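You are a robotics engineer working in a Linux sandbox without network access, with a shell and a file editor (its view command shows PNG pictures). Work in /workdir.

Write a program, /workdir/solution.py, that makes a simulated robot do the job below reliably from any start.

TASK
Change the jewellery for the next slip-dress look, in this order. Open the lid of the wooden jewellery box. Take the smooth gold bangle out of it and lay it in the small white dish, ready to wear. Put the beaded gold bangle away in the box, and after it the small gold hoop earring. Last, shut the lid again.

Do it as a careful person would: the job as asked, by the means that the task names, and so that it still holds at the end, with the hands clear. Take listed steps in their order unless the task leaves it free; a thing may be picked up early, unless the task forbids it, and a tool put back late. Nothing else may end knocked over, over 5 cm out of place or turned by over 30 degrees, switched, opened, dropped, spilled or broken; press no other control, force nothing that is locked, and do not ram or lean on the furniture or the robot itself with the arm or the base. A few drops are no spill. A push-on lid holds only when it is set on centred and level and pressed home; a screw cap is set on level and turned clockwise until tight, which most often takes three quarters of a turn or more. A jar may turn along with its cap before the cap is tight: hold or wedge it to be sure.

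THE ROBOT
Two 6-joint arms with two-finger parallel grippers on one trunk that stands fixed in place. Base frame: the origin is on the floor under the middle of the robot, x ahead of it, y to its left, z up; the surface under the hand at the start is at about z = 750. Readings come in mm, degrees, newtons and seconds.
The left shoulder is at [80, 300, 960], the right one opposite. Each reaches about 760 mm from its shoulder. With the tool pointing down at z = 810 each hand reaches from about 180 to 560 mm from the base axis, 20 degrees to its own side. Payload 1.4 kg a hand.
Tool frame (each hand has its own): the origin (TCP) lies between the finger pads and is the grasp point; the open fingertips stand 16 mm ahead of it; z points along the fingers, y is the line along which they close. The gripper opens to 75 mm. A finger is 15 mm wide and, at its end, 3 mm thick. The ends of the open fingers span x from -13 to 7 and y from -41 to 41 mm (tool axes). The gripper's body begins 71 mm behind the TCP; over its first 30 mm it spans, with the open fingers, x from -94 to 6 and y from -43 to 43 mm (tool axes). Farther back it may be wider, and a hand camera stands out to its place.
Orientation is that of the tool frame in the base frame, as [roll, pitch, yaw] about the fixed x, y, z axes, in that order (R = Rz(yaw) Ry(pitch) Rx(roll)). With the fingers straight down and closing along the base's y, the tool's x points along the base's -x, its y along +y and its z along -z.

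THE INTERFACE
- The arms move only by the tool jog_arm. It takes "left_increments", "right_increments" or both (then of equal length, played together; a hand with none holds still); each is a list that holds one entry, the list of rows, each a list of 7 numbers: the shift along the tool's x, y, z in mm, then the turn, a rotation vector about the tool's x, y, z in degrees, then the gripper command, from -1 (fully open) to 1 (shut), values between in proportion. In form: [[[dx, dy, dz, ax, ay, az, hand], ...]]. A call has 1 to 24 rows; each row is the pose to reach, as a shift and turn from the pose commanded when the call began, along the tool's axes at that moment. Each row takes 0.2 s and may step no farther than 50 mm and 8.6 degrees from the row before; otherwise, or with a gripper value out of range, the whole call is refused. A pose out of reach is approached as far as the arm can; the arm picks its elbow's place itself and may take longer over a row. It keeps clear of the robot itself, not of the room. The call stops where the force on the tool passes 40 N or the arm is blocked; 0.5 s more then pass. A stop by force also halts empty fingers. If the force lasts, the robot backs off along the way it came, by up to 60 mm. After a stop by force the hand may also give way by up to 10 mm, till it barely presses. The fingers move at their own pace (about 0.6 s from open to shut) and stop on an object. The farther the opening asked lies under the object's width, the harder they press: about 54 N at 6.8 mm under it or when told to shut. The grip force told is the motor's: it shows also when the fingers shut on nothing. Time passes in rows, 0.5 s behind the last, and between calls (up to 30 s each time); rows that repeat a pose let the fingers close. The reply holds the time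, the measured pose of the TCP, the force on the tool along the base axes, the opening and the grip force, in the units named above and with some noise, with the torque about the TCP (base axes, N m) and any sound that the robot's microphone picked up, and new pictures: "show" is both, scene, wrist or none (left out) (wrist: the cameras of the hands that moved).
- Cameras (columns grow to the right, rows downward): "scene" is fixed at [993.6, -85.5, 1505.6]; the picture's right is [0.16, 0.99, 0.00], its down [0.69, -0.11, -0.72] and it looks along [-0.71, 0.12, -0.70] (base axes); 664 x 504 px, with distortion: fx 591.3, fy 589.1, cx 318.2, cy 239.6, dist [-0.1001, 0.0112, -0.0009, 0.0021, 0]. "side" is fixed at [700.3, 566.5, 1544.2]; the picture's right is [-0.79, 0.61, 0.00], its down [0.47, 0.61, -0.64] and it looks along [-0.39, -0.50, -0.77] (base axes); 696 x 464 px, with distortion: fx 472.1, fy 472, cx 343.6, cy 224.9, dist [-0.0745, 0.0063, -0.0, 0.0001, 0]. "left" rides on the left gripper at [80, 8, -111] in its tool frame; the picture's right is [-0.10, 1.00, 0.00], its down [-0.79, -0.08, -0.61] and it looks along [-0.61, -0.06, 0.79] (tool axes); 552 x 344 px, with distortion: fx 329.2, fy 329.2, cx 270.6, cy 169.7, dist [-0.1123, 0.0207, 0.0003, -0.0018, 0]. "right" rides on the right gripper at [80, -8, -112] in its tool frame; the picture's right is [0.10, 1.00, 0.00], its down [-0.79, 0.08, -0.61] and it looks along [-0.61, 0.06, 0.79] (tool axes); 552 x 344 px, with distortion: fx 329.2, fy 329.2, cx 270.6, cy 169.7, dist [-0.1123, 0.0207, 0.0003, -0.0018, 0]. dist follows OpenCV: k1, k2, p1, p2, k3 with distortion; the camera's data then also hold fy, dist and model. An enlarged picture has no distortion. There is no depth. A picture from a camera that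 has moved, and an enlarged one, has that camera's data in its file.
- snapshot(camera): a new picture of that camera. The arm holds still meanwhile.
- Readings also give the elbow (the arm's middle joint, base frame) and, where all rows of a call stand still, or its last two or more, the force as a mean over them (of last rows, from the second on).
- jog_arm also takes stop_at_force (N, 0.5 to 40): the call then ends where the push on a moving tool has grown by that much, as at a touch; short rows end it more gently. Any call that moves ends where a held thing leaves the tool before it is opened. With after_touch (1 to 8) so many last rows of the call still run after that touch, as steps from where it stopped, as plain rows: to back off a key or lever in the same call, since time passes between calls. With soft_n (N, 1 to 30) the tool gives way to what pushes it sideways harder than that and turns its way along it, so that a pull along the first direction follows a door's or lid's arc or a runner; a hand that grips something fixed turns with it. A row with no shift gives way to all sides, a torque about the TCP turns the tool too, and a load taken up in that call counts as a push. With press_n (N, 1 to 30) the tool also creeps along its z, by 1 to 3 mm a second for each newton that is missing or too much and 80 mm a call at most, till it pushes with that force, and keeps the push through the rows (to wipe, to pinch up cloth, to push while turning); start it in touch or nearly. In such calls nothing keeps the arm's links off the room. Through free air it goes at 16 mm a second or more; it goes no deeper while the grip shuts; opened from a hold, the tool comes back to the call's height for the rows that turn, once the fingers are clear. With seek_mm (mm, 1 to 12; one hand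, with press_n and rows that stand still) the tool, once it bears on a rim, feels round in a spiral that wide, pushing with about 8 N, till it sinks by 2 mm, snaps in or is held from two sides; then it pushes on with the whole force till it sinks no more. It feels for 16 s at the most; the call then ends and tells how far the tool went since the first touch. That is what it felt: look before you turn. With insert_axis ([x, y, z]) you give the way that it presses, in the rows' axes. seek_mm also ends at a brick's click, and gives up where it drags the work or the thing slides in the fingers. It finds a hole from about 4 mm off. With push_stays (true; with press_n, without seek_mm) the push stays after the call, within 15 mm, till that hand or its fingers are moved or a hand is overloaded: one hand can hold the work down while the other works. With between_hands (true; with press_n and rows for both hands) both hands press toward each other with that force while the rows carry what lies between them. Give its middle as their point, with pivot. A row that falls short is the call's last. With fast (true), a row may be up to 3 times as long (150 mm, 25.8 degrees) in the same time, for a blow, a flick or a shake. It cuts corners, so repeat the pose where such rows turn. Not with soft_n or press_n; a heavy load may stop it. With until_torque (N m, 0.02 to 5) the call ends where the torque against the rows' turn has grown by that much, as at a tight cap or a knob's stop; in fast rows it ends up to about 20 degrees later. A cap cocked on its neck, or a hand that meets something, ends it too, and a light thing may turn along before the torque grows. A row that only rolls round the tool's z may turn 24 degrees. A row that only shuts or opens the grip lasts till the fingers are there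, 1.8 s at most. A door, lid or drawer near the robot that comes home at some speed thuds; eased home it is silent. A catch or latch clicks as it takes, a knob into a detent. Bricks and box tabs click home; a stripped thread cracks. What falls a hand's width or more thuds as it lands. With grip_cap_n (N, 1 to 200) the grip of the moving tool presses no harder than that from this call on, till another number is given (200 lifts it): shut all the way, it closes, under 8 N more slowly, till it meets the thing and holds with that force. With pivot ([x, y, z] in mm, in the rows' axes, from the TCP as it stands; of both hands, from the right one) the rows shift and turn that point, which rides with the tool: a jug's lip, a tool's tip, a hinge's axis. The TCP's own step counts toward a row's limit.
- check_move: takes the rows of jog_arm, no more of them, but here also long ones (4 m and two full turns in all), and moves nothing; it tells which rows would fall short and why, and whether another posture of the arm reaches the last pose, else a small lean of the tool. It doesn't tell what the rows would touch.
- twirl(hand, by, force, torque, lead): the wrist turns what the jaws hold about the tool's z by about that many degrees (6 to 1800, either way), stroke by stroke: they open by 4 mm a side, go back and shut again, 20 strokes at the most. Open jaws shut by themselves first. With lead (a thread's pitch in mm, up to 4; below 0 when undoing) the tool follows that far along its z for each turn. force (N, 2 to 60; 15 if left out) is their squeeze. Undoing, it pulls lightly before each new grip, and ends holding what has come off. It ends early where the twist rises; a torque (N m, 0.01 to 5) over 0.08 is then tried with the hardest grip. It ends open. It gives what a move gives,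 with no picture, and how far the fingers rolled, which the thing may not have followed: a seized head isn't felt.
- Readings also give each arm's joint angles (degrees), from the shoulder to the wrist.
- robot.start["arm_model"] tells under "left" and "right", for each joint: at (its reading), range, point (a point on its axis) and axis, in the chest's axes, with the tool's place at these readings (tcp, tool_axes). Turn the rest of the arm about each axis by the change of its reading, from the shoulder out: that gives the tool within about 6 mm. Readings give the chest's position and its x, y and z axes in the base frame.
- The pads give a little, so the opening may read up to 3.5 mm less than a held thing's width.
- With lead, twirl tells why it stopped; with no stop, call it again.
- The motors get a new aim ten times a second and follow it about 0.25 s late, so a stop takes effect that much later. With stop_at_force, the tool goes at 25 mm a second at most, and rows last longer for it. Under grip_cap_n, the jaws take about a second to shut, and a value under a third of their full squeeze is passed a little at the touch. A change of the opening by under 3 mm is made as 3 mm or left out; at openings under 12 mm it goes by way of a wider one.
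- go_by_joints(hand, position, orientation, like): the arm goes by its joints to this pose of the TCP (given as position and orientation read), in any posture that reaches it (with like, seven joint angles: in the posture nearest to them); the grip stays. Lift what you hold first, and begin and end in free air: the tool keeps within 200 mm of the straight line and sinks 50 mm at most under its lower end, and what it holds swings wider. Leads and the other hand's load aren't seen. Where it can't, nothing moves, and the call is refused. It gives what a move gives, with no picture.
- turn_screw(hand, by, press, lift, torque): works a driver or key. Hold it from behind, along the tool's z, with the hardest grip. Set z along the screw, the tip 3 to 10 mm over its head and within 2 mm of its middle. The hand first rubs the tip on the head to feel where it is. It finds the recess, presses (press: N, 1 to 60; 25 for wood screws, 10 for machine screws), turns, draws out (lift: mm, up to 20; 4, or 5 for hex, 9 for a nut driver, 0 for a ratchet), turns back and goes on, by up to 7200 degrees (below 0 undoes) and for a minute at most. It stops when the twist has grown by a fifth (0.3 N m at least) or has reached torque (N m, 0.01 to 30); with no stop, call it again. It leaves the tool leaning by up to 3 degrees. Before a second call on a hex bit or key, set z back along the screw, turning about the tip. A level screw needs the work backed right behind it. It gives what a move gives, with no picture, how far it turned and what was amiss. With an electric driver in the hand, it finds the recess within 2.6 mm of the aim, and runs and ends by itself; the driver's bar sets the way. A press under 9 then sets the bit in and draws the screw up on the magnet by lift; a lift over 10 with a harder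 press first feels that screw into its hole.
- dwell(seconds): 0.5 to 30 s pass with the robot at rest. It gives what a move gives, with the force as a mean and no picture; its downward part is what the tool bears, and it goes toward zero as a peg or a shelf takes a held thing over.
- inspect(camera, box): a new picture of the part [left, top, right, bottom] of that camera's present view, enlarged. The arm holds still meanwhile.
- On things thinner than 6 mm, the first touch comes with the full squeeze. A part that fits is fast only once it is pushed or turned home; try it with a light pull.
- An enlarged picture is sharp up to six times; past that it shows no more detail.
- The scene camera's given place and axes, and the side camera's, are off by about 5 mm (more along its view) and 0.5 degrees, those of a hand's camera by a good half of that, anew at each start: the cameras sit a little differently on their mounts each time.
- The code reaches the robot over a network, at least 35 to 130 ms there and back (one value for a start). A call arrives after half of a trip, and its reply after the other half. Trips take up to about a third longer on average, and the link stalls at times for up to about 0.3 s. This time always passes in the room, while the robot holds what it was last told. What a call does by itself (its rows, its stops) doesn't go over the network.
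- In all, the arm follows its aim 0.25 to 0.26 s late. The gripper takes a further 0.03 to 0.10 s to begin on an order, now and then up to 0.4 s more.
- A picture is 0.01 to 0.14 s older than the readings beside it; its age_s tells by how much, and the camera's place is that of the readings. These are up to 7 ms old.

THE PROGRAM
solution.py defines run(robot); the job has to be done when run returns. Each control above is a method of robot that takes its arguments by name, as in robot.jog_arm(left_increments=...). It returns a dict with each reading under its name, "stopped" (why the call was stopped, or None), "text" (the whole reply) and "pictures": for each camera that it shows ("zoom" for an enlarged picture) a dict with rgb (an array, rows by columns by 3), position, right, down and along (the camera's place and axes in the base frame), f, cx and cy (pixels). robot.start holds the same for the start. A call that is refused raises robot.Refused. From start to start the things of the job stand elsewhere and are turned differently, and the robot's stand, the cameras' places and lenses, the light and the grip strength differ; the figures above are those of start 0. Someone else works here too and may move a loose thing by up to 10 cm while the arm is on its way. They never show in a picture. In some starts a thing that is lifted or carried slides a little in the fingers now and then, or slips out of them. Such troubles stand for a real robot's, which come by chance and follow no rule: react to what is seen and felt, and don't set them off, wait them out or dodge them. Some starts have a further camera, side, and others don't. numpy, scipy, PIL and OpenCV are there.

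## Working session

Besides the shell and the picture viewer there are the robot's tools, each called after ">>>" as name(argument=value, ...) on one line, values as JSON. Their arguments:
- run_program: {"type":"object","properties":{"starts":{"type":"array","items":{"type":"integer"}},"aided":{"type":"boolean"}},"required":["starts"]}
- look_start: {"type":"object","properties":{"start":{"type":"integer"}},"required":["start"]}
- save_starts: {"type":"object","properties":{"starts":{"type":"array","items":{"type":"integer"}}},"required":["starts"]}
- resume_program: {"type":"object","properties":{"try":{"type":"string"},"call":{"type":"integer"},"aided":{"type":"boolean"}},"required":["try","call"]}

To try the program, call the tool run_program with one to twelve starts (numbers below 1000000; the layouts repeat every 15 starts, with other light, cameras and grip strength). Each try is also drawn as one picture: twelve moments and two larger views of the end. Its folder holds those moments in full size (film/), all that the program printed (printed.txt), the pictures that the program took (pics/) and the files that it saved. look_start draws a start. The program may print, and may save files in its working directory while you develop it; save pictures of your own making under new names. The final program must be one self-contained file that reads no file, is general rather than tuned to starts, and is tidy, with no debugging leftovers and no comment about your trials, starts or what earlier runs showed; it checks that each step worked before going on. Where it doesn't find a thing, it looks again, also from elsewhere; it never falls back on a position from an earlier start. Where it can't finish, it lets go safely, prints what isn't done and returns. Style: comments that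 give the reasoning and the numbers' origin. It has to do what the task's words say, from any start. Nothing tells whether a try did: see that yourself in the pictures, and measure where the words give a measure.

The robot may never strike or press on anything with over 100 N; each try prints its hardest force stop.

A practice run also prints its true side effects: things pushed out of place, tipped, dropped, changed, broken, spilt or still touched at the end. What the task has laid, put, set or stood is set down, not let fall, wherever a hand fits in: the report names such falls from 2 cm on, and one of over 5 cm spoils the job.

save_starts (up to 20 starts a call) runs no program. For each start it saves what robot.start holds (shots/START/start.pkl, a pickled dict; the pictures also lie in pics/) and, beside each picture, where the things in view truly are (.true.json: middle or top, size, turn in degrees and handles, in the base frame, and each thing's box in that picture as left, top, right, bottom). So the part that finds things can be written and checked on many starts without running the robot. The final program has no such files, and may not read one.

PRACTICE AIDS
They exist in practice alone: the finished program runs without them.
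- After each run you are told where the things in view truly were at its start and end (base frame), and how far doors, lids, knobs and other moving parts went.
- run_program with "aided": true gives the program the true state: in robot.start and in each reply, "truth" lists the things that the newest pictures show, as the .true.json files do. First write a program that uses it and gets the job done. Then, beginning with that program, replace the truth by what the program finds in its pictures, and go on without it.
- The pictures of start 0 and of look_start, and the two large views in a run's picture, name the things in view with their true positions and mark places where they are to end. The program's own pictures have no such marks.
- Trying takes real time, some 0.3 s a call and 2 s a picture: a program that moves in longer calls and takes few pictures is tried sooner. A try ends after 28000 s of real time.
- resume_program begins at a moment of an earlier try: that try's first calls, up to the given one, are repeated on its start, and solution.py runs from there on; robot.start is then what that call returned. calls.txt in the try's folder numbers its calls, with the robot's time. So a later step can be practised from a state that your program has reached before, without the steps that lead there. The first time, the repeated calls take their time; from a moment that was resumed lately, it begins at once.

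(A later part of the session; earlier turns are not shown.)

```bash
cd /workdir && cat dev/final.sh && cat dev/short.sh && sed -n 1,260p solution.py
```

```text
cd /workdir/dev; cat p[0-9]_*.py | grep -v '# DEV$' > /workdir/solution.py
python -m py_compile /workdir/solution.py && wc -l /workdir/solution.py && awk 'length>100{print FILENAME": "FNR": "length}' /workdir/solution.py
grep -v "   box True\|STOP\|SETBACK\|cal \|way \|plan \| 0\.[012][0-9] [01]\.\| -0\.[0-9][0-9] [01]\." $1/log.txt | sed -n "/${2:-INJECT}/,\$p" | sed 's/  */ /g; s/\.0\b//g; s/ bangle//' | cut -c1-130
"""Change the jewellery: open the box, lay the smooth bangle in the dish, put the beaded bangle and
then the earring in the box, and shut the lid.

Everything is found in pictures by its outline; only sizes are given, in mm. The arms' readings are
too coarse for an earring, so each arm first calibrates itself on the shut box, and a hand only
takes what its own camera has just seen. Every step ends with a look at its result, and is done
again if something has slipped or been moved.
"""

from collections import namedtuple
from itertools import product

import cv2
import numpy as np
from scipy.linalg import block_diag
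from scipy.ndimage import gaussian_filter1d, map_coordinates, uniform_filter1d
from scipy.optimize import minimize
from scipy.spatial.transform import Rotation

TABLE = 750.0
UP = np.array([0.0, 0.0, 1.0])


class Trouble(Exception):
    """A step that cannot be done."""


class Setback(Trouble):
    """A stopped arm, a slip or a blocked way: worth another go."""


# ---------------------------------------------------------------------------------------------
# Poses: 4 x 4 matrices, mm and degrees
# ---------------------------------------------------------------------------------------------

def turn(rotvec):
    return cv2.Rodrigues(np.radians(np.asarray(rotvec, float)))[0]


def rotvec_of(R):
    return np.degrees(Rotation.from_matrix(R).as_rotvec())


def pose(p=(0, 0, 0), R=np.eye(3)):
    T = np.eye(4)
    T[:3, :3], T[:3, 3] = R, p
    return T


def about(point, rotvec, shift=(0, 0, 0)):
    """A turn about a point, then a shift."""
    R = turn(rotvec)
    return pose(np.asarray(point) - R @ point + shift, R)


def inv(T):
    return pose(-T[:3, :3].T @ T[:3, 3], T[:3, :3].T)


def apply(T, points):
    return np.asarray(points, float) @ T[:3, :3].T + T[:3, 3]


def gap(A, B):
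    """Shift and turn (base axes) that lead from pose A to pose B."""
    return np.r_[B[:3, 3] - A[:3, 3], rotvec_of(B[:3, :3] @ A[:3, :3].T)]


def between(A, B, s):
    d = gap(A, B) * s
    return pose(A[:3, 3] + d[:3], turn(d[3:]) @ A[:3, :3])


def raised(T, by):
    return pose(UP * by) @ T


def nearest_rotation(M):
    u, _, v = np.linalg.svd(np.asarray(M, float))
    return u @ v


def heading(degrees):
    return np.array([np.cos(np.radians(degrees)), np.sin(np.radians(degrees)), 0.0])


def attitude(yaw, lean, bank=0.0):
    """Fingers down, camera facing along yaw, then the fingers swung forward by lean and sideways
    by bank. The lean is about the closing line, so it leaves both tips at one height."""
    return turn([0, 0, yaw]) @ turn([bank, 0, 0]) @ turn([0, -lean, 0]) @ np.diag([-1.0, 1, -1])


def tool_at(point, R, tool_point):
    """The tool pose that brings a point of the tool to a point in the room."""
    return pose(np.asarray(point, float) - R @ np.asarray(tool_point, float), R)


# ---------------------------------------------------------------------------------------------
# Pictures
# ---------------------------------------------------------------------------------------------

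class View:
    """A picture with its camera."""

    def __init__(self, picture):
        self.rgb = picture["rgb"]
        self.height, self.width = self.rgb.shape[:2]
        axes = np.transpose([picture["right"], picture["down"], picture["along"]])
        self.T = pose(picture["position"], nearest_rotation(axes))
        self.f = np.array([picture["f"], picture.get("fy", picture["f"])], float)
        self.centre = np.array([picture["cx"], picture["cy"]], float)
        self.dist = np.array(picture.get("dist", np.zeros(5)), float)
        self.hidden = np.zeros((self.height, self.width), np.uint8)
        self.blocks = []

    def distort(self, n):
        x, y = n[..., 0], n[..., 1]
        r2 = np.minimum(x * x + y * y, 1.6)  # the polynomial folds back far outside the picture
        k1, k2, p1, p2 = self.dist[:4]
        g = 1 + k1 * r2 + k2 * r2 * r2
        return np.stack([x * g + 2 * p1 * x * y + p2 * (r2 + 2 * x * x),
                         y * g + p1 * (r2 + 2 * y * y) + 2 * p2 * x * y], -1)

    def project(self, points, T=None):
        c = apply(inv(self.T if T is None else T), points)
        return self.distort(c[..., :2] / np.maximum(c[..., 2:], 1.0)) * self.f + self.centre

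    def rays(self, pixels, T=None):
        seen = (np.asarray(pixels, float) - self.centre) / self.f
        n = seen.copy()
        for _ in range(8):
            n += seen - self.distort(n)
        R = (self.T if T is None else T)[:3, :3]
        return np.concatenate([n, np.ones(n.shape[:-1] + (1,))], -1) @ R.T

    def inside(self, pixels, margin=0):
        limit = np.array([self.width, self.height]) - 1 - margin
        return ((pixels >= margin) & (pixels <= limit)).all(-1)

    def outline(self, points, grow=0):
        """Mask of the convex hull of points in the room."""
        mask = np.zeros((self.height, self.width), np.uint8)
        hull = cv2.convexHull(np.clip(self.project(points), -3000, 3000).round().astype(np.int32))
        cv2.fillConvexPoly(mask, hull, 1)
        if grow:
            cv2.polylines(mask, [hull], True, 1, 2 * grow + 1)
        return mask


def sample(image, pixels):
    return map_coordinates(image, [pixels[..., 1], pixels[..., 0]], order=1, mode="nearest")


# ---------------------------------------------------------------------------------------------
# The box. Its frame: origin under its middle, x from the tab to the hinge, z up.
# ---------------------------------------------------------------------------------------------

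HINGE = np.array([60.0, 0.0, 50.0])
LID_OPEN = 105.0
# Lower corner, upper corner, radius of the edges, whether it swings with the lid.
BOX_PARTS = [((-60, -85, 0), (60, 85, 50), 2.5, False),
             ((-60, -85, 50), (60, 85, 58), 1.5, True),
             ((-78, -15, 51), (-58, 15, 57), 1.5, True)]
INSIDE, BOX_FLOOR, BOX_RIM = np.array([54.0, 79.0]), 6.0, 50.0  # half sizes and heights
WALLS = [((-60, -85, 0), (-54, 85, 50)), ((54, -85, 0), (60, 85, 50)),
         ((-60, -85, 0), (60, -79, 50)), ((-60, 79, 0), (60, 85, 50))]


def box_frame(x, y, yaw):
    return pose([x, y, TABLE], turn([0, 0, yaw]))


def lid_swing(angle):
    return about(HINGE, [0, angle, 0])


def corners(low, high):
    return np.array([[x, y, z] for x in (low[0], high[0]) for y in (low[1], high[1])
                     for z in (low[2], high[2])], float)


def box_blocks(angle):
    """The parts shrunk by their edge radius: a rounded block is such a core, grown again."""
    return [(np.add(low, r), np.subtract(high, r), r, lid_swing(angle if swings else 0))
            for low, high, r, swings in BOX_PARTS]


def box_obstacles(frame, angle):
    """The hollow box with its lid, as blocks in the room."""
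    parts = [(np.array(low), np.array(high), 0, np.eye(4)) for low, high in WALLS]
    return [(low, high, r, frame @ T) for low, high, r, T in parts + box_blocks(angle)[1:]]


def clearance(blocks, points):
    """The least distance from the points to the blocks."""
    least = np.inf
    for low, high, r, T in blocks:
        local = apply(inv(T), points)
        outside = np.maximum(np.maximum(low - local, local - high), 0)
        least = min(least, np.sqrt((outside ** 2).sum(-1).min()) - r)
    return least


def first_hit(blocks, origin, rays, grown=False):
    """How far along each ray the first block lies (inf: none)."""
    nearest = np.full(rays.shape[:-1], np.inf)
    for low, high, r, T in blocks:
        o, d = apply(inv(T), origin), rays @ T[:3, :3] + 1e-9
        a, b = (low - r * grown - o) / d, (high + r * grown - o) / d
        enter, leave = np.minimum(a, b).max(-1), np.maximum(a, b).min(-1)
        nearest = np.where((enter < leave) & (enter > 0), np.minimum(enter, nearest), nearest)
    return nearest


def box_contour(T, angle):
    """Points on the box's outline (box frame) for a camera at T, their outward normals, and
    whether they swing with the lid."""
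    blocks, points, normals, swings = box_blocks(angle), [], [], []
    for (low, high, r, part), spec in zip(blocks, BOX_PARTS):
        c = corners(low, high)
        for i, j in [(i, i | bit) for bit in (1, 2, 4) for i in range(8) if not i & bit]:
            n = max(1, int(np.linalg.norm(c[j] - c[i]) / 4))
            line = apply(part, c[i] + np.outer((np.arange(n) + 0.5) / n, c[j] - c[i]))
            out = np.cross(line - T[:3, 3], part[:3, :3] @ (c[j] - c[i]))
            out /= np.linalg.norm(out, axis=1, keepdims=True)
            out *= np.sign(out[0] @ (line[0] - apply(part, (low + high) / 2)))
            reach = ((apply(part, c) - line[0]) @ out[0]).max()
            if reach < 0.01:  # the whole block lies on one side of this edge
                points.append(line + r * out)
                normals.append(out)
                swings += [spec[3]] * n
    points, normals = np.vstack(points), np.vstack(normals)
    free = np.isinf(first_hit(blocks, T[:3, 3], points + 1.6 * normals - T[:3, 3], grown=True))
    return points[free], normals[free], np.array(swings)[free]


def box_edges(view, T, angle, reach):
    """Search up to reach steps across the expected outline for the change from wood to table; a
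    step is a pixel, or a millimetre where that is more. Gives the outline's points in view,
    whether each swings with the lid, the pixel found for it, the step across the outline there,
    whether the change was clear, and how much it counts: little where glare hides the wood."""
    points, out, swings = box_contour(T, angle)
    pixels = view.project(points, T)
    normal = view.project(points + out, T) - pixels
    normal /= np.minimum(np.linalg.norm(normal, axis=1, keepdims=True), 1) + 1e-9
    keep = view.inside(pixels, 4) & (sample(view.hidden, pixels) == 0)
    points, swings, pixels, normal = points[keep], swings[keep], pixels[keep], normal[keep]
    steps = np.arange(-reach - 2, reach + 2.1, 0.5)
    lines = pixels[:, None] + steps[:, None] * normal[:, None]
    a = view.rgb.astype(np.float32)
    drop = -2 * gaussian_filter1d(sample(a[..., 0] - a[..., 2], lines), 2, axis=1, order=1)
    drop[(sample(view.hidden, lines) > 0) | ~view.inside(lines)] = 0
    drop[:, :3] = drop[:, -3:] = 0
    rows, best = np.arange(len(points)), np.clip(drop.argmax(1), 1, len(steps) - 2)
    before, peak, after = drop[rows, best - 1], drop[rows, best], drop[rows, best + 1]
    offset = steps[best] + 0.25 * (before - after) / (before - 2 * peak + after - 1e-9)
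    good = (peak > 3) & (before > 0) & (after > 0)  # 3 grey levels a step: above the grain
    counts = np.where(~good & (sample(a.min(-1), pixels - 3 * normal) > 235), 0.3, 1)
    pixels += np.where(good, offset, 0)[:, None] * normal
    return points, swings, pixels, normal, good, counts
```

>>> run_program(starts=[15010,16511,18012,19513,21014,22500,24001,25502,27003,28504])

```text
start 15010: the program ran to its end; ended at 268 s after 172 calls; force stops 0; side effects: none; picture: runs/036_start15010/film.png
truly, at the start (base frame, mm): jewellery box lid middle [479.0, -60.0, 804.0], turned to -0.0 degrees (shut 0.0, open 105.0); trinket dish top [472.0, 109.0, 754.0], turned 109.0 degrees; beaded bangle middle [412.0, 374.0, 755.0], turned 0.0 degrees; hoop earring middle [357.0, -187.0, 752.0], turned 148.0 degrees; notebook cover middle [440.0, -423.0, 757.0], turned to 0.0 degrees (shut 178.0, open 0.0); trinket dish middle [472.0, 109.0, 759.0], turned 109.0 degrees; green pen middle [463.0, -514.0, 763.0], turned -1.0 degrees; ribbon marker middle [305.0, -496.0, 733.0]; jewellery box middle [480.0, -60.0, 775.0], turned 0.0 degrees; open notebook middle [440.0, -575.0, 755.0], turned 0.0 degrees; scented candle middle [718.0, 297.0, 806.0], turned -40.0 degrees; soft leather tie belt middle [757.0, -362.0, 768.0], its own corners [[744.0, -378.0, 779.0], [769.0, -347.0, 776.0], [762.0, -343.0, 754.0], [737.0, -373.0, 754.0]], 8% lying open; scented candle middle [762.0, 392.0, 806.0], turned 0.0 degrees; round tray middle [775.0, 338.0, 757.0], turned 0.0 degrees; spiral notepad middle [713.0, 84.0, 754.0], turned -55.0 degrees; scented candle middle [815.0, 318.0, 800.0], turned -75.0 degrees
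truly, at the end (base frame, mm): jewellery box lid middle [479.0, -59.0, 804.0], turned to -0.0 degrees (shut 0.0, open 105.0); plain bangle middle [467.0, 111.0, 759.0], turned -3.0 degrees; trinket dish top [472.0, 109.0, 754.0], turned 109.0 degrees; beaded bangle middle [474.0, -38.0, 761.0], turned -19.0 degrees; jewellery box top [480.0, -59.0, 756.0], turned 2.0 degrees; hoop earring middle [473.0, -105.0, 758.0], turned -128.0 degrees; notebook cover middle [440.0, -423.0, 757.0], turned to 0.0 degrees (shut 178.0, open 0.0); ribbon marker middle [305.0, -496.0, 733.0]; trinket dish middle [472.0, 109.0, 759.0], turned 109.0 degrees; green pen middle [463.0, -514.0, 763.0], turned -1.0 degrees; jewellery box middle [480.0, -59.0, 775.0], turned 2.0 degrees; open notebook middle [440.0, -575.0, 755.0], turned 0.0 degrees; scented candle middle [718.0, 297.0, 806.0], turned -40.0 degrees
truly, parts that move: jewellery box lid turns from 0 (shut) to 105 (open) degrees: -0 at the start, -0 to 105 on the way, -0 at the end; notebook cover turns from 178 (shut) to 0 (open) degrees: 0 at the start, 0 to 0 on the way, 0 at the end

start 16511: the program ran to its end; ended at 280 s after 177 calls; force stops 0; side effects: none; picture: runs/036_start16511/film.png
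truly, at the start (base frame, mm): jewellery box lid middle [429.0, -10.0, 804.0], turned to -0.0 degrees (shut 0.0, open 105.0); trinket dish top [314.0, 191.0, 754.0], turned -8.0 degrees; beaded bangle middle [420.0, 398.0, 755.0], turned 91.0 degrees; hoop earring middle [496.0, -159.0, 752.0], turned 110.0 degrees; notebook cover middle [390.0, -373.0, 757.0], turned to 0.0 degrees (shut 178.0, open 0.0); trinket dish middle [314.0, 191.0, 759.0], turned -8.0 degrees; green pen middle [413.0, -464.0, 763.0], turned -1.0 degrees; open notebook middle [390.0, -525.0, 755.0], turned 0.0 degrees; ribbon marker middle [255.0, -446.0, 733.0]; scented candle middle [668.0, 347.0, 806.0], turned -40.0 degrees; jewellery box middle [430.0, -10.0, 775.0], turned 0.0 degrees; soft leather tie belt middle [707.0, -312.0, 768.0], its own corners [[694.0, -328.0, 779.0], [719.0, -297.0, 776.0], [712.0, -293.0, 754.0], [687.0, -323.0, 754.0]], 8% lying open; spiral notepad middle [663.0, 134.0, 754.0], turned -55.0 degrees; scented candle middle [712.0, 442.0, 806.0], turned 0.0 degrees; round tray middle [725.0, 388.0, 757.0], turned 0.0 degrees; scented candle middle [765.0, 368.0, 800.0], turned -75.0 degrees
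truly, at the end (base frame, mm): jewellery box lid middle [430.0, -8.0, 804.0], turned to -0.0 degrees (shut 0.0, open 105.0); plain bangle middle [308.0, 190.0, 759.0], turned -1.0 degrees; trinket dish top [312.0, 188.0, 754.0], turned -6.0 degrees; beaded bangle middle [426.0, 16.0, 761.0], turned 75.0 degrees; jewellery box top [431.0, -8.0, 756.0], turned 1.0 degrees; hoop earring middle [421.0, -56.0, 758.0], turned -163.0 degrees; notebook cover middle [390.0, -373.0, 757.0], turned to 0.0 degrees (shut 178.0, open 0.0); trinket dish middle [312.0, 188.0, 759.0], turned -6.0 degrees; green pen middle [413.0, -464.0, 763.0], turned -1.0 degrees; ribbon marker middle [255.0, -446.0, 733.0]; open notebook middle [390.0, -525.0, 755.0], turned 0.0 degrees; jewellery box middle [431.0, -8.0, 775.0], turned 1.0 degrees; scented candle middle [668.0, 347.0, 806.0], turned -40.0 degrees; soft leather tie belt middle [707.0, -312.0, 768.0], its own corners [[694.0, -328.0, 779.0], [719.0, -297.0, 776.0], [712.0, -293.0, 754.0], [687.0, -323.0, 754.0]], 8% lying open; spiral notepad middle [663.0, 134.0, 754.0], turned -55.0 degrees; scented candle middle [712.0, 442.0, 806.0], turned 0.0 degrees
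truly, parts that move: jewellery box lid turns from 0 (shut) to 105 (open) degrees: -0 at the start, -0 to 105 on the way, -0 at the end; notebook cover turns from 178 (shut) to 0 (open) degrees: 0 at the start, 0 to 0 on the way, 0 at the end

start 18012: the program ran to its end; ended at 283 s after 171 calls; force stops 0; side effects: none; picture: runs/036_start18012/film.png
truly, at the start (base frame, mm): jewellery box lid middle [479.0, -60.0, 804.0], turned to -0.0 degrees (shut 0.0, open 105.0); trinket dish top [406.0, 127.0, 754.0], turned -164.0 degrees; beaded bangle middle [553.0, 257.0, 755.0], turned 127.0 degrees; hoop earring middle [498.0, -226.0, 752.0], turned -21.0 degrees; notebook cover middle [440.0, -423.0, 757.0], turned to 0.0 degrees (shut 178.0, open 0.0); trinket dish middle [406.0, 127.0, 759.0], turned -164.0 degrees; green pen middle [463.0, -514.0, 763.0], turned -1.0 degrees; ribbon marker middle [305.0, -496.0, 733.0]; jewellery box middle [480.0, -60.0, 775.0], turned 0.0 degrees; open notebook middle [440.0, -575.0, 755.0], turned 0.0 degrees; scented candle middle [718.0, 297.0, 806.0], turned -40.0 degrees; soft leather tie belt middle [757.0, -362.0, 768.0], its own corners [[744.0, -378.0, 779.0], [769.0, -347.0, 776.0], [762.0, -343.0, 754.0], [737.0, -373.0, 754.0]], 8% lying open; scented candle middle [762.0, 392.0, 806.0], turned 0.0 degrees; round tray middle [775.0, 338.0, 757.0], turned 0.0 degrees; spiral notepad middle [713.0, 84.0, 754.0], turned -55.0 degrees; scented candle middle [815.0, 318.0, 800.0], turned -75.0 degrees
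truly, at the end (base frame, mm): jewellery box lid middle [480.0, -58.0, 804.0], turned to -0.0 degrees (shut 0.0, open 105.0); plain bangle middle [404.0, 129.0, 759.0], turned -47.0 degrees; trinket dish top [406.0, 127.0, 754.0], turned -164.0 degrees; beaded bangle middle [476.0, -36.0, 761.0], turned 106.0 degrees; jewellery box top [481.0, -58.0, 756.0], turned 0.0 degrees; hoop earring middle [465.0, -104.0, 758.0], turned 80.0 degrees; notebook cover middle [440.0, -423.0, 757.0], turned to 0.0 degrees (shut 178.0, open 0.0); trinket dish middle [406.0, 127.0, 759.0], turned -164.0 degrees; ribbon marker middle [305.0, -496.0, 733.0]; green pen middle [463.0, -514.0, 763.0], turned -1.0 degrees; jewellery box middle [481.0, -58.0, 775.0], turned 0.0 degrees; open notebook middle [440.0, -575.0, 755.0], turned 0.0 degrees; scented candle middle [718.0, 297.0, 806.0], turned -40.0 degrees; soft leather tie belt middle [757.0, -362.0, 768.0], its own corners [[744.0, -378.0, 779.0], [769.0, -347.0, 776.0], [762.0, -343.0, 754.0], [737.0, -373.0, 754.0]], 8% lying open
truly, parts that move: jewellery box lid turns from 0 (shut) to 105 (open) degrees: -0 at the start, -0 to 105 on the way, -0 at the end; notebook cover turns from 178 (shut) to 0 (open) degrees: 0 at the start, 0 to 0 on the way, 0 at the end

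start 19513: the program ran to its end; ended at 279 s after 168 calls; force stops 0; side effects: none; picture: runs/036_start19513/film.png
truly, at the start (base frame, mm): jewellery box lid middle [479.0, -60.0, 804.0], turned to -0.0 degrees (shut 0.0, open 105.0); trinket dish top [513.0, 130.0, 754.0], turned 6.0 degrees; beaded bangle middle [341.0, 330.0, 755.0], turned -20.0 degrees; hoop earring middle [597.0, -218.0, 752.0], turned -63.0 degrees; notebook cover middle [440.0, -423.0, 757.0], turned to 0.0 degrees (shut 178.0, open 0.0); trinket dish middle [513.0, 130.0, 759.0], turned 6.0 degrees; green pen middle [463.0, -514.0, 763.0], turned -1.0 degrees; ribbon marker middle [305.0, -496.0, 733.0]; jewellery box middle [480.0, -60.0, 775.0], turned 0.0 degrees; open notebook middle [440.0, -575.0, 755.0], turned 0.0 degrees; scented candle middle [718.0, 297.0, 806.0], turned -40.0 degrees; soft leather tie belt middle [757.0, -362.0, 768.0], its own corners [[744.0, -378.0, 779.0], [769.0, -347.0, 776.0], [762.0, -343.0, 754.0], [737.0, -373.0, 754.0]], 8% lying open; scented candle middle [762.0, 392.0, 806.0], turned 0.0 degrees; round tray middle [775.0, 338.0, 757.0], turned 0.0 degrees; spiral notepad middle [713.0, 84.0, 754.0], turned -55.0 degrees; scented candle middle [815.0, 318.0, 800.0], turned -75.0 degrees
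truly, at the end (base frame, mm): jewellery box lid middle [479.0, -58.0, 804.0], turned to -0.0 degrees (shut 0.0, open 105.0); plain bangle middle [508.0, 127.0, 759.0], turned 3.0 degrees; trinket dish top [512.0, 127.0, 754.0], turned 6.0 degrees; beaded bangle middle [471.0, -37.0, 761.0], turned -31.0 degrees; jewellery box top [480.0, -58.0, 756.0], turned 1.0 degrees; hoop earring middle [472.0, -101.0, 758.0], turned -79.0 degrees; notebook cover middle [440.0, -423.0, 757.0], turned to 0.0 degrees (shut 178.0, open 0.0); ribbon marker middle [305.0, -496.0, 733.0]; trinket dish middle [512.0, 127.0, 759.0], turned 6.0 degrees; green pen middle [463.0, -514.0, 763.0], turned -1.0 degrees; jewellery box middle [480.0, -58.0, 775.0], turned 1.0 degrees; open notebook middle [440.0, -575.0, 755.0], turned 0.0 degrees; scented candle middle [718.0, 297.0, 806.0], turned -40.0 degrees
truly, parts that move: jewellery box lid turns from 0 (shut) to 105 (open) degrees: -0 at the start, -0 to 105 on the way, -0 at the end; notebook cover turns from 178 (shut) to 0 (open) degrees: 0 at the start, 0 to 0 on the way, 0 at the end

start 21014: the program ran to its end; ended at 265 s after 172 calls; force stops 0; side effects: none; picture: runs/036_start21014/film.png
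truly, at the start (base frame, mm): jewellery box lid middle [429.0, -10.0, 804.0], turned to -0.0 degrees (shut 0.0, open 105.0); trinket dish top [372.0, 140.0, 754.0], turned 4.0 degrees; beaded bangle middle [415.0, 409.0, 755.0], turned -3.0 degrees; hoop earring middle [319.0, -178.0, 752.0], turned -118.0 degrees; notebook cover middle [390.0, -373.0, 757.0], turned to 0.0 degrees (shut 178.0, open 0.0); green pen middle [413.0, -464.0, 763.0], turned -1.0 degrees; trinket dish middle [372.0, 140.0, 759.0], turned 4.0 degrees; open notebook middle [390.0, -525.0, 755.0], turned 0.0 degrees; ribbon marker middle [255.0, -446.0, 733.0]; scented candle middle [668.0, 347.0, 806.0], turned -40.0 degrees; jewellery box middle [430.0, -10.0, 775.0], turned 0.0 degrees; soft leather tie belt middle [707.0, -312.0, 768.0], its own corners [[694.0, -328.0, 779.0], [719.0, -297.0, 776.0], [712.0, -293.0, 754.0], [687.0, -323.0, 754.0]], 8% lying open; spiral notepad middle [663.0, 134.0, 754.0], turned -55.0 degrees; scented candle middle [712.0, 442.0, 806.0], turned 0.0 degrees; round tray middle [725.0, 388.0, 757.0], turned 0.0 degrees; scented candle middle [765.0, 368.0, 800.0], turned -75.0 degrees
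truly, at the end (base frame, mm): jewellery box lid middle [428.0, -8.0, 804.0], turned to -0.0 degrees (shut 0.0, open 105.0); plain bangle middle [370.0, 143.0, 759.0], turned -48.0 degrees; trinket dish top [373.0, 142.0, 754.0], turned 5.0 degrees; beaded bangle middle [421.0, 15.0, 761.0], turned -28.0 degrees; jewellery box top [429.0, -8.0, 756.0], turned 1.0 degrees; hoop earring middle [419.0, -51.0, 758.0], turned -72.0 degrees; notebook cover middle [390.0, -373.0, 757.0], turned to 0.0 degrees (shut 178.0, open 0.0); green pen middle [413.0, -464.0, 763.0], turned -1.0 degrees; trinket dish middle [373.0, 142.0, 759.0], turned 5.0 degrees; ribbon marker middle [255.0, -446.0, 733.0]; open notebook middle [390.0, -525.0, 755.0], turned 0.0 degrees; jewellery box middle [429.0, -8.0, 775.0], turned 1.0 degrees; scented candle middle [668.0, 347.0, 806.0], turned -40.0 degrees; soft leather tie belt middle [707.0, -312.0, 768.0], its own corners [[694.0, -328.0, 779.0], [719.0, -297.0, 776.0], [712.0, -293.0, 754.0], [687.0, -323.0, 754.0]], 8% lying open; spiral notepad middle [663.0, 134.0, 754.0], turned -55.0 degrees; scented candle middle [712.0, 442.0, 806.0], turned 0.0 degrees
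truly, parts that move: jewellery box lid turns from 0 (shut) to 105 (open) degrees: -0 at the start, -0 to 105 on the way, -0 at the end; notebook cover turns from 178 (shut) to 0 (open) degrees: 0 at the start, 0 to 0 on the way, 0 at the end

start 22500: the program ran to its end; ended at 273 s after 172 calls; force stops 0; side effects: none; picture: runs/036_start22500/film.png
truly, at the start (base frame, mm): jewellery box lid middle [479.0, -60.0, 804.0], turned to -0.0 degrees (shut 0.0, open 105.0); trinket dish top [350.0, 90.0, 754.0], turned -174.0 degrees; beaded bangle middle [414.0, 343.0, 755.0], turned -42.0 degrees; hoop earring middle [511.0, -277.0, 752.0], turned -162.0 degrees; notebook cover middle [440.0, -423.0, 757.0], turned to 0.0 degrees (shut 178.0, open 0.0); trinket dish middle [350.0, 90.0, 759.0], turned -174.0 degrees; green pen middle [463.0, -514.0, 763.0], turned -1.0 degrees; ribbon marker middle [305.0, -496.0, 733.0]; jewellery box middle [480.0, -60.0, 775.0], turned 0.0 degrees; open notebook middle [440.0, -575.0, 755.0], turned 0.0 degrees; scented candle middle [718.0, 297.0, 806.0], turned -40.0 degrees; soft leather tie belt middle [757.0, -362.0, 768.0], its own corners [[744.0, -378.0, 779.0], [769.0, -347.0, 776.0], [762.0, -343.0, 754.0], [737.0, -373.0, 754.0]], 8% lying open; scented candle middle [762.0, 392.0, 806.0], turned 0.0 degrees; round tray middle [775.0, 338.0, 757.0], turned 0.0 degrees; spiral notepad middle [713.0, 84.0, 754.0], turned -55.0 degrees; scented candle middle [815.0, 318.0, 800.0], turned -75.0 degrees
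truly, at the end (base frame, mm): jewellery box lid middle [484.0, -58.0, 804.0], turned to -0.0 degrees (shut 0.0, open 105.0); plain bangle middle [344.0, 87.0, 759.0], turned -15.0 degrees; trinket dish top [348.0, 88.0, 754.0], turned -173.0 degrees; beaded bangle middle [481.0, -36.0, 761.0], turned -54.0 degrees; jewellery box top [485.0, -58.0, 756.0], turned 1.0 degrees; hoop earring middle [478.0, -103.0, 758.0], turned -77.0 degrees; notebook cover middle [440.0, -423.0, 757.0], turned to 0.0 degrees (shut 178.0, open 0.0); trinket dish middle [348.0, 88.0, 759.0], turned -173.0 degrees; ribbon marker middle [305.0, -496.0, 733.0]; green pen middle [463.0, -514.0, 763.0], turned -1.0 degrees; jewellery box middle [485.0, -58.0, 775.0], turned 1.0 degrees; open notebook middle [440.0, -575.0, 755.0], turned 0.0 degrees; scented candle middle [718.0, 297.0, 806.0], turned -40.0 degrees; scented candle middle [762.0, 392.0, 806.0], turned 0.0 degrees
truly, parts that move: jewellery box lid turns from 0 (shut) to 105 (open) degrees: -0 at the start, -0 to 105 on the way, -0 at the end; notebook cover turns from 178 (shut) to 0 (open) degrees: 0 at the start, 0 to 0 on the way, 0 at the end

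start 24001: the program ran to its end; ended at 275 s after 172 calls; force stops 0; side effects: none; picture: runs/036_start24001/film.png
truly, at the start (base frame, mm): jewellery box lid middle [479.0, -60.0, 804.0], turned to -0.0 degrees (shut 0.0, open 105.0); trinket dish top [393.0, 125.0, 754.0], turned 92.0 degrees; beaded bangle middle [519.0, 329.0, 755.0], turned -58.0 degrees; hoop earring middle [446.0, -227.0, 752.0], turned 173.0 degrees; notebook cover middle [440.0, -423.0, 757.0], turned to 0.0 degrees (shut 178.0, open 0.0); trinket dish middle [393.0, 125.0, 759.0], turned 92.0 degrees; green pen middle [463.0, -514.0, 763.0], turned -1.0 degrees; jewellery box middle [480.0, -60.0, 775.0], turned 0.0 degrees; open notebook middle [440.0, -575.0, 755.0], turned 0.0 degrees; scented candle middle [718.0, 297.0, 806.0], turned -40.0 degrees; scented candle middle [762.0, 392.0, 806.0], turned 0.0 degrees; round tray middle [775.0, 338.0, 757.0], turned 0.0 degrees; spiral notepad middle [713.0, 84.0, 754.0], turned -55.0 degrees; scented candle middle [815.0, 318.0, 800.0], turned -75.0 degrees
truly, at the end (base frame, mm): jewellery box lid middle [478.0, -58.0, 804.0], turned to -0.0 degrees (shut 0.0, open 105.0); plain bangle middle [391.0, 127.0, 759.0], turned -49.0 degrees; trinket dish top [393.0, 125.0, 754.0], turned 92.0 degrees; beaded bangle middle [471.0, -36.0, 761.0], turned -76.0 degrees; jewellery box top [479.0, -58.0, 756.0], turned 0.0 degrees; hoop earring middle [475.0, -96.0, 758.0], turned -112.0 degrees; notebook cover middle [440.0, -423.0, 757.0], turned to 0.0 degrees (shut 178.0, open 0.0); trinket dish middle [393.0, 125.0, 759.0], turned 92.0 degrees; green pen middle [463.0, -514.0, 763.0], turned -1.0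 degrees; jewellery box middle [479.0, -58.0, 775.0], turned 0.0 degrees; open notebook middle [440.0, -575.0, 755.0], turned 0.0 degrees; scented candle middle [718.0, 297.0, 806.0], turned -40.0 degrees; soft leather tie belt middle [757.0, -362.0, 768.0], its own corners [[744.0, -378.0, 779.0], [769.0, -347.0, 776.0], [762.0, -343.0, 754.0], [737.0, -373.0, 754.0]], 8% lying open
truly, parts that move: jewellery box lid turns from 0 (shut) to 105 (open) degrees: -0 at the start, -0 to 105 on the way, -0 at the end; notebook cover turns from 178 (shut) to 0 (open) degrees: 0 at the start, 0 to 0 on the way, 0 at the end

start 25502: the program ran to its end; ended at 270 s after 188 calls; force stops 0; side effects: none; picture: runs/036_start25502/film.png
truly, at the start (base frame, mm): jewellery box lid middle [429.0, -110.0, 804.0], turned to -0.0 degrees (shut 0.0, open 105.0); trinket dish top [329.0, 82.0, 754.0], turned -177.0 degrees; beaded bangle middle [343.0, 245.0, 755.0], turned 122.0 degrees; hoop earring middle [282.0, -322.0, 752.0], turned 89.0 degrees; notebook cover middle [390.0, -473.0, 757.0], turned to 0.0 degrees (shut 178.0, open 0.0); jewellery box middle [430.0, -110.0, 775.0], turned 0.0 degrees; trinket dish middle [329.0, 82.0, 759.0], turned -177.0 degrees; scented candle middle [668.0, 247.0, 806.0], turned -40.0 degrees; green pen middle [413.0, -564.0, 763.0], turned -1.0 degrees; scented candle middle [712.0, 342.0, 806.0], turned 0.0 degrees; open notebook middle [390.0, -625.0, 755.0], turned 0.0 degrees; soft leather tie belt middle [707.0, -412.0, 768.0], its own corners [[694.0, -428.0, 779.0], [719.0, -397.0, 776.0], [712.0, -393.0, 754.0], [687.0, -423.0, 754.0]], 8% lying open; round tray middle [725.0, 288.0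, 757.0], turned 0.0 degrees; scented candle middle [765.0, 268.0, 800.0], turned -75.0 degrees; spiral notepad middle [663.0, 34.0, 754.0], turned -55.0 degrees
truly, at the end (base frame, mm): jewellery box lid middle [515.0, -105.0, 858.0], turned to 105.0 degrees (shut 0.0, open 105.0); plain bangle middle [329.0, 86.0, 758.0], turned -60.0 degrees; trinket dish top [330.0, 85.0, 754.0], turned -178.0 degrees; beaded bangle middle [343.0, 245.0, 755.0], turned 122.0 degrees; jewellery box top [435.0, -106.0, 756.0], turned 1.0 degrees; hoop earring middle [282.0, -322.0, 752.0], turned 89.0 degrees; notebook cover middle [390.0, -473.0, 757.0], turned to 0.0 degrees (shut 178.0, open 0.0); jewellery box middle [435.0, -106.0, 775.0], turned 1.0 degrees; trinket dish middle [330.0, 85.0, 759.0], turned -178.0 degrees; green pen middle [413.0, -564.0, 763.0], turned -1.0 degrees; open notebook middle [390.0, -625.0, 755.0], turned 0.0 degrees; scented candle middle [668.0, 247.0, 806.0], turned -40.0 degrees; scented candle middle [712.0, 342.0, 806.0], turned 0.0 degrees; soft leather tie belt middle [707.0, -412.0, 768.0], its own corners [[694.0, -428.0, 779.0], [719.0, -397.0, 776.0], [712.0, -393.0, 754.0], [687.0, -423.0, 754.0]], 8% lying open; round tray middle [725.0, 288.0, 757.0], turned 0.0 degrees
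truly, parts that move: jewellery box lid turns from 0 (shut) to 105 (open) degrees: -0 at the start, -0 to 105 on the way, 105 at the end; notebook cover turns from 178 (shut) to 0 (open) degrees: 0 at the start, 0 to 0 on the way, 0 at the end
Trying again: the place for the smooth bangle isn't where it was
Not done, as the dish is nowhere to be seen: lay the smooth bangle in the dish; put the beaded bangle in the box; put the earring in the box; check the bangles; shut the lid.

start 27003: the program ran to its end; ended at 270 s after 173 calls; force stops 0; side effects: none; picture: runs/036_start27003/film.png
truly, at the start (base frame, mm): jewellery box lid middle [479.0, -10.0, 804.0], turned to -0.0 degrees (shut 0.0, open 105.0); trinket dish top [439.0, 145.0, 754.0], turned 4.0 degrees; beaded bangle middle [410.0, 299.0, 755.0], turned 33.0 degrees; hoop earring middle [387.0, -201.0, 752.0], turned -95.0 degrees; notebook cover middle [440.0, -373.0, 757.0], turned to 0.0 degrees (shut 178.0, open 0.0); trinket dish middle [439.0, 145.0, 759.0], turned 4.0 degrees; green pen middle [463.0, -464.0, 763.0], turned -1.0 degrees; open notebook middle [440.0, -525.0, 755.0], turned 0.0 degrees; jewellery box middle [480.0, -10.0, 775.0], turned 0.0 degrees; scented candle middle [718.0, 347.0, 806.0], turned -40.0 degrees; soft leather tie belt middle [757.0, -312.0, 768.0], its own corners [[744.0, -328.0, 779.0], [769.0, -297.0, 776.0], [762.0, -293.0, 754.0], [737.0, -323.0, 754.0]], 8% lying open; spiral notepad middle [713.0, 134.0, 754.0], turned -55.0 degrees; scented candle middle [762.0, 442.0, 806.0], turned 0.0 degrees; round tray middle [775.0, 388.0, 757.0], turned 0.0 degrees; scented candle middle [815.0, 368.0, 800.0], turned -75.0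 degrees; old swing tag middle [780.0, -480.0, 750.0], turned 15.0 degrees
truly, at the end (base frame, mm): jewellery box lid middle [479.0, -7.0, 804.0], turned to -0.0 degrees (shut 0.0, open 105.0); plain bangle middle [439.0, 152.0, 759.0], turned -42.0 degrees; trinket dish top [441.0, 150.0, 754.0], turned 4.0 degrees; beaded bangle middle [472.0, 15.0, 761.0], turned 28.0 degrees; jewellery box top [480.0, -7.0, 756.0], turned 1.0 degrees; hoop earring middle [467.0, -49.0, 758.0], turned -109.0 degrees; notebook cover middle [440.0, -373.0, 757.0], turned to 0.0 degrees (shut 178.0, open 0.0); ribbon marker middle [305.0, -446.0, 733.0]; trinket dish middle [441.0, 150.0, 759.0], turned 4.0 degrees; green pen middle [463.0, -464.0, 763.0], turned -1.0 degrees; open notebook middle [440.0, -525.0, 755.0], turned 0.0 degrees; jewellery box middle [480.0, -7.0, 775.0], turned 1.0 degrees; scented candle middle [718.0, 347.0, 806.0], turned -40.0 degrees; spiral notepad middle [713.0, 134.0, 754.0], turned -55.0 degrees; soft leather tie belt middle [757.0, -312.0, 768.0], its own corners [[744.0, -328.0, 779.0], [769.0, -297.0, 776.0], [762.0, -293.0, 754.0], [737.0, -323.0, 754.0]], 8% lying open
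truly, parts that move: jewellery box lid turns from 0 (shut) to 105 (open) degrees: -0 at the start, -0 to 105 on the way, -0 at the end; notebook cover turns from 178 (shut) to 0 (open) degrees: 0 at the start, 0 to 0 on the way, 0 at the end

start 28504: the program ran to its end; ended at 269 s after 173 calls; force stops 0; side effects: none; picture: runs/036_start28504/film.png
truly, at the start (base frame, mm): jewellery box lid middle [479.0, -60.0, 804.0], turned to -0.0 degrees (shut 0.0, open 105.0); trinket dish top [484.0, 102.0, 754.0], turned 93.0 degrees; beaded bangle middle [451.0, 235.0, 755.0], turned -16.0 degrees; hoop earring middle [375.0, -238.0, 752.0], turned -23.0 degrees; notebook cover middle [440.0, -423.0, 757.0], turned to 0.0 degrees (shut 178.0, open 0.0); trinket dish middle [484.0, 102.0, 759.0], turned 93.0 degrees; green pen middle [463.0, -514.0, 763.0], turned -1.0 degrees; jewellery box middle [480.0, -60.0, 775.0], turned 0.0 degrees; open notebook middle [440.0, -575.0, 755.0], turned 0.0 degrees; scented candle middle [718.0, 297.0, 806.0], turned -40.0 degrees; soft leather tie belt middle [757.0, -362.0, 768.0], its own corners [[744.0, -378.0, 779.0], [769.0, -347.0, 776.0], [762.0, -343.0, 754.0], [737.0, -373.0, 754.0]], 8% lying open; scented candle middle [762.0, 392.0, 806.0], turned 0.0 degrees; round tray middle [775.0, 338.0, 757.0], turned 0.0 degrees; spiral notepad middle [713.0, 84.0, 754.0], turned -55.0 degrees; scented candle middle [815.0, 318.0, 800.0], turned -75.0 degrees
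truly, at the end (base frame, mm): jewellery box lid middle [481.0, -59.0, 804.0], turned to -0.0 degrees (shut 0.0, open 105.0); plain bangle middle [482.0, 108.0, 759.0], turned -45.0 degrees; trinket dish top [485.0, 104.0, 754.0], turned 92.0 degrees; beaded bangle middle [476.0, -36.0, 761.0], turned -17.0 degrees; jewellery box top [482.0, -59.0, 756.0], turned 1.0 degrees; hoop earring middle [474.0, -102.0, 758.0], turned -29.0 degrees; notebook cover middle [440.0, -423.0, 757.0], turned to 0.0 degrees (shut 178.0, open 0.0); ribbon marker middle [305.0, -496.0, 733.0]; green pen middle [463.0, -514.0, 763.0], turned -1.0 degrees; trinket dish middle [485.0, 104.0, 759.0], turned 92.0 degrees; jewellery box middle [482.0, -59.0, 775.0], turned 1.0 degrees; open notebook middle [440.0, -575.0, 755.0], turned 0.0 degrees; scented candle middle [718.0, 297.0, 806.0], turned -40.0 degrees; scented candle middle [762.0, 392.0, 806.0], turned 0.0 degrees; soft leather tie belt middle [757.0, -362.0, 768.0], its own corners [[744.0, -378.0, 779.0], [769.0, -347.0, 776.0], [762.0, -343.0, 754.0], [737.0, -373.0, 754.0]], 8% lying open
truly, parts that move: jewellery box lid turns from 0 (shut) to 105 (open) degrees: -0 at the start, -0 to 105 on the way, -0 at the end; notebook cover turns from 178 (shut) to 0 (open) degrees: 0 at the start, 0 to 0 on the way, 0 at the end
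```

View /workdir/runs/036_start25502/film.png

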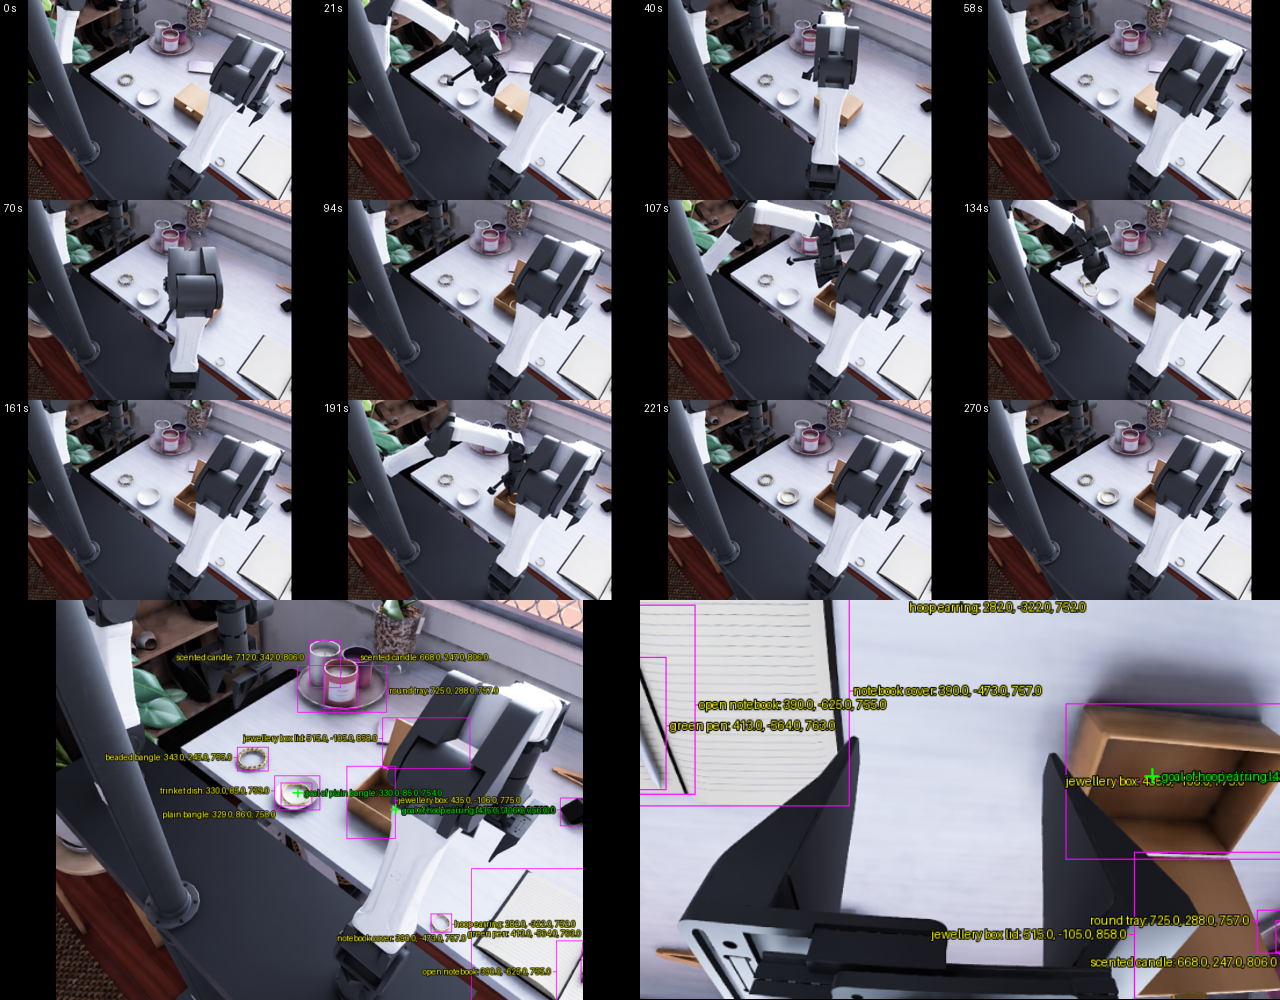

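```bash
cd /workdir && ls runs/036_start25502 runs/036_start25502/pics | head -150; cat runs/036_start25502/printed.txt; cut -c1-110 runs/036_start25502/calls.txt | sed -n 60,190p
```

```text
runs/036_start25502:
calls.txt
film
film.png
pics
printed.txt
solution.py

runs/036_start25502/pics:
000_left.json
000_left.png
000_right.json
000_right.png
000_scene.json
000_scene.png
000_side.json
000_side.png
001_scene.json
001_scene.png
004_left.json
004_left.png
008_left.json
008_left.png
011_left.json
011_left.png
015_left.json
015_left.png
018_left.json
018_left.png
022_left.json
022_left.png
027_right.json
027_right.png
031_right.json
031_right.png
034_right.json
034_right.png
038_right.json
038_right.png
041_right.json
041_right.png
045_right.json
045_right.png
048_scene.json
048_scene.png
051_right.json
051_right.png
054_scene.json
054_scene.png
057_left.json
057_left.png
064_right.json
064_right.png
078_right.json
078_right.png
081_scene.json
081_scene.png
082_side.json
082_side.png
086_left.json
086_left.png
089_left.json
089_left.png
094_left.json
094_left.png
105_left.json
105_left.png
108_left.json
108_left.png
111_left.json
111_left.png
130_left.json
130_left.png
133_scene.json
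133_scene.png
134_side.json
134_side.png
137_left.json
137_left.png
141_left.json
141_left.png
145_left.json
145_left.png
157_left.json
157_left.png
160_left.json
160_left.png
164_left.json
164_left.png
175_left.json
175_left.png
178_left.json
178_left.png
180_scene.json
180_scene.png
181_side.json
181_side.png
184_left.json
184_left.png
187_left.json
187_left.png
191_left.json
191_left.png
194_left.json
194_left.png
197_left.json
197_left.png
202_right.json
202_right.png
205_right.json
205_right.png
208_right.json
208_right.png
211_right.json
211_right.png
216_left.json
216_left.png
219_left.json
219_left.png
Trying again: the place for the smooth bangle isn't where it was
Not done, as the dish is nowhere to be seen: lay the smooth bangle in the dish; put the beaded bangle in the box; put the earring in the box; check the bangles; shut the lid.
60 86.3 s jog_arm
61 87.7 s jog_arm
62 90.5 s jog_arm
63 91.5 s dwell
64 91.6 s snapshot
65 94.2 s jog_arm
66 94.3 s snapshot
67 95.2 s snapshot
68 99.0 s jog_arm
69 100.1 s dwell
70 100.1 s snapshot
71 102.8 s jog_arm
72 103.8 s dwell
73 103.9 s snapshot
74 107.1 s jog_arm
75 109.5 s jog_arm
76 110.5 s dwell
77 110.6 s snapshot
78 111.8 s jog_arm
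79 113.2 s jog_arm
80 115.0 s jog_arm
81 117.9 s jog_arm
82 119.9 s jog_arm
83 125.2 s jog_arm
84 126.2 s dwell
85 126.3 s snapshot
86 128.6 s jog_arm
87 129.7 s dwell
88 129.8 s snapshot
89 131.7 s jog_arm
90 132.8 s dwell
91 132.8 s snapshot
92 134.4 s jog_arm
93 139.6 s jog_arm
94 140.6 s jog_arm
95 141.5 s jog_arm
96 143.1 s jog_arm
97 145.2 s jog_arm
98 146.2 s jog_arm
99 147.1 s jog_arm
100 148.3 s jog_arm
101 150.3 s jog_arm
102 151.7 s jog_arm
103 152.8 s jog_arm
104 154.4 s jog_arm
105 157.0 s jog_arm
106 158.1 s dwell
107 158.1 s snapshot
108 160.9 s jog_arm
109 160.9 s snapshot
110 161.9 s snapshot
111 165.8 s jog_arm
112 166.9 s dwell
113 167.0 s snapshot
114 170.6 s jog_arm
115 171.7 s dwell
116 171.8 s snapshot
117 174.7 s jog_arm
118 178.1 s jog_arm
119 179.2 s dwell
120 179.2 s snapshot
121 180.4 s jog_arm
122 181.8 s jog_arm
123 182.8 s jog_arm
124 183.9 s jog_arm
125 185.7 s jog_arm
126 188.6 s jog_arm
127 190.6 s jog_arm
128 194.3 s jog_arm
129 195.4 s dwell
130 195.4 s snapshot
131 197.8 s jog_arm
132 198.8 s dwell
133 198.9 s snapshot
134 200.8 s jog_arm
135 201.9 s dwell
136 201.9 s snapshot
137 204.3 s jog_arm
138 205.2 s jog_arm
139 206.4 s jog_arm
140 207.8 s jog_arm
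141 209.2 s jog_arm
142 210.7 s jog_arm
143 212.3 s jog_arm
144 214.9 s jog_arm
145 216.0 s dwell
146 216.0 s snapshot
147 217.6 s jog_arm
148 218.7 s dwell
149 218.7 s snapshot
150 221.3 s jog_arm
151 221.4 s snapshot
152 222.4 s snapshot
153 226.1 s jog_arm
154 227.1 s dwell
155 227.2 s snapshot
156 229.5 s jog_arm
157 230.6 s dwell
158 230.6 s snapshot
159 233.1 s jog_arm
160 234.2 s dwell
161 234.2 s snapshot
162 237.0 s jog_arm
163 238.0 s dwell
164 238.1 s snapshot
165 240.5 s jog_arm
166 241.6 s dwell
167 241.6 s snapshot
168 244.0 s jog_arm
169 245.8 s jog_arm
170 246.8 s dwell
171 246.9 s snapshot
172 249.2 s jog_arm
173 250.2 s dwell
174 250.3 s snapshot
175 252.9 s jog_arm
176 254.0 s dwell
177 254.0 s snapshot
178 256.3 s jog_arm
179 257.3 s dwell
180 257.4 s snapshot
181 259.8 s jog_arm
182 262.3 s jog_arm
183 263.4 s dwell
184 263.4 s snapshot
185 265.8 s jog_arm
186 266.8 s dwell
187 266.9 s snapshot
188 269.6 s jog_arm
```

```bash
cd /workdir && wc -l dev/p[0-9]_*.py && ls dev && grep -n "dish" solution.py
```

```text
    9 dev/p0_doc.py
  142 dev/p1_base.py
  152 dev/p2_box.py
  177 dev/p3_things.py
  430 dev/p4_hand.py
  686 dev/p5_job.py
 1596 total
__pycache__
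build.sh
cal1.py
cal2.py
cal3.py
dbg.py
ds.py
final.sh
fric.py
inj.sh
inject.py
kin.py
lib.py
mkcal.py
mkrings.py
mont.py
off.py
old
p0_doc.py
p1_base.py
p2_box.py
p3_things.py
p4_hand.py
p5_job.py
prog.py
queue.json
replay.py
short.sh
summ.py
t_bare.py
t_bare2.py
t_cal.py
t_ear.py
t_feas.py
t_grip.py
t_moved.py
t_moved2.py
t_prop.py
t_slide.py
t_tab.py
t_tilt.py
t_wood.py
track.py
vis.py
1:"""Change the jewellery: open the box, lay the smooth bangle in the dish, put the beaded bangle and
307:# The jewellery and the dish: outlines of known size, slid over the picture of a plane
363:    blue than the table, the dish or the wood, so the wire must top both of its sides in that."""
389:    """A ring that has slipped may lean on the dish, the box or another ring. Gives such a find if
446:def match_dish(view, middle, half, step, avoid=()):
447:    """The best place and turn for the dish. It is white on pale grey, so only its rim tells:
911:DISH = "dish"
946:    """Propped up by more than the dish's rim or another ring would do."""
1159:    # --- finding the dish and the rings
1164:        in_dish = DISH in self.known and apart(self.known[DISH].at, point) < 25
1165:        return TABLE + thing.wire + (BOX_FLOOR if in_box(hand, point) else 6 if in_dish else 0)
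1174:                find = (match_dish(view, at, reach, step, avoid) if thing is DISH else
1256:        if ring is SMOOTH:  # 5 mm over the dish's sloping bottom, which the outer finger clears
1400:        """The dish or the box may have been moved meanwhile: look, keeping the ring low. The ring
1472:        dish = next(self.matches(hand, hand.place_view(view), DISH, at, 30), None)
1473:        if dish:
1474:            self.known[DISH] = dish
1477:        # The dish's rim is 11 to 18 mm from the outside of a bangle in its middle.
1484:        unsure = True  # of where the dish or the box stands
1563:             ("lay the smooth bangle in the dish", lambda: job.put(SMOOTH)),
```

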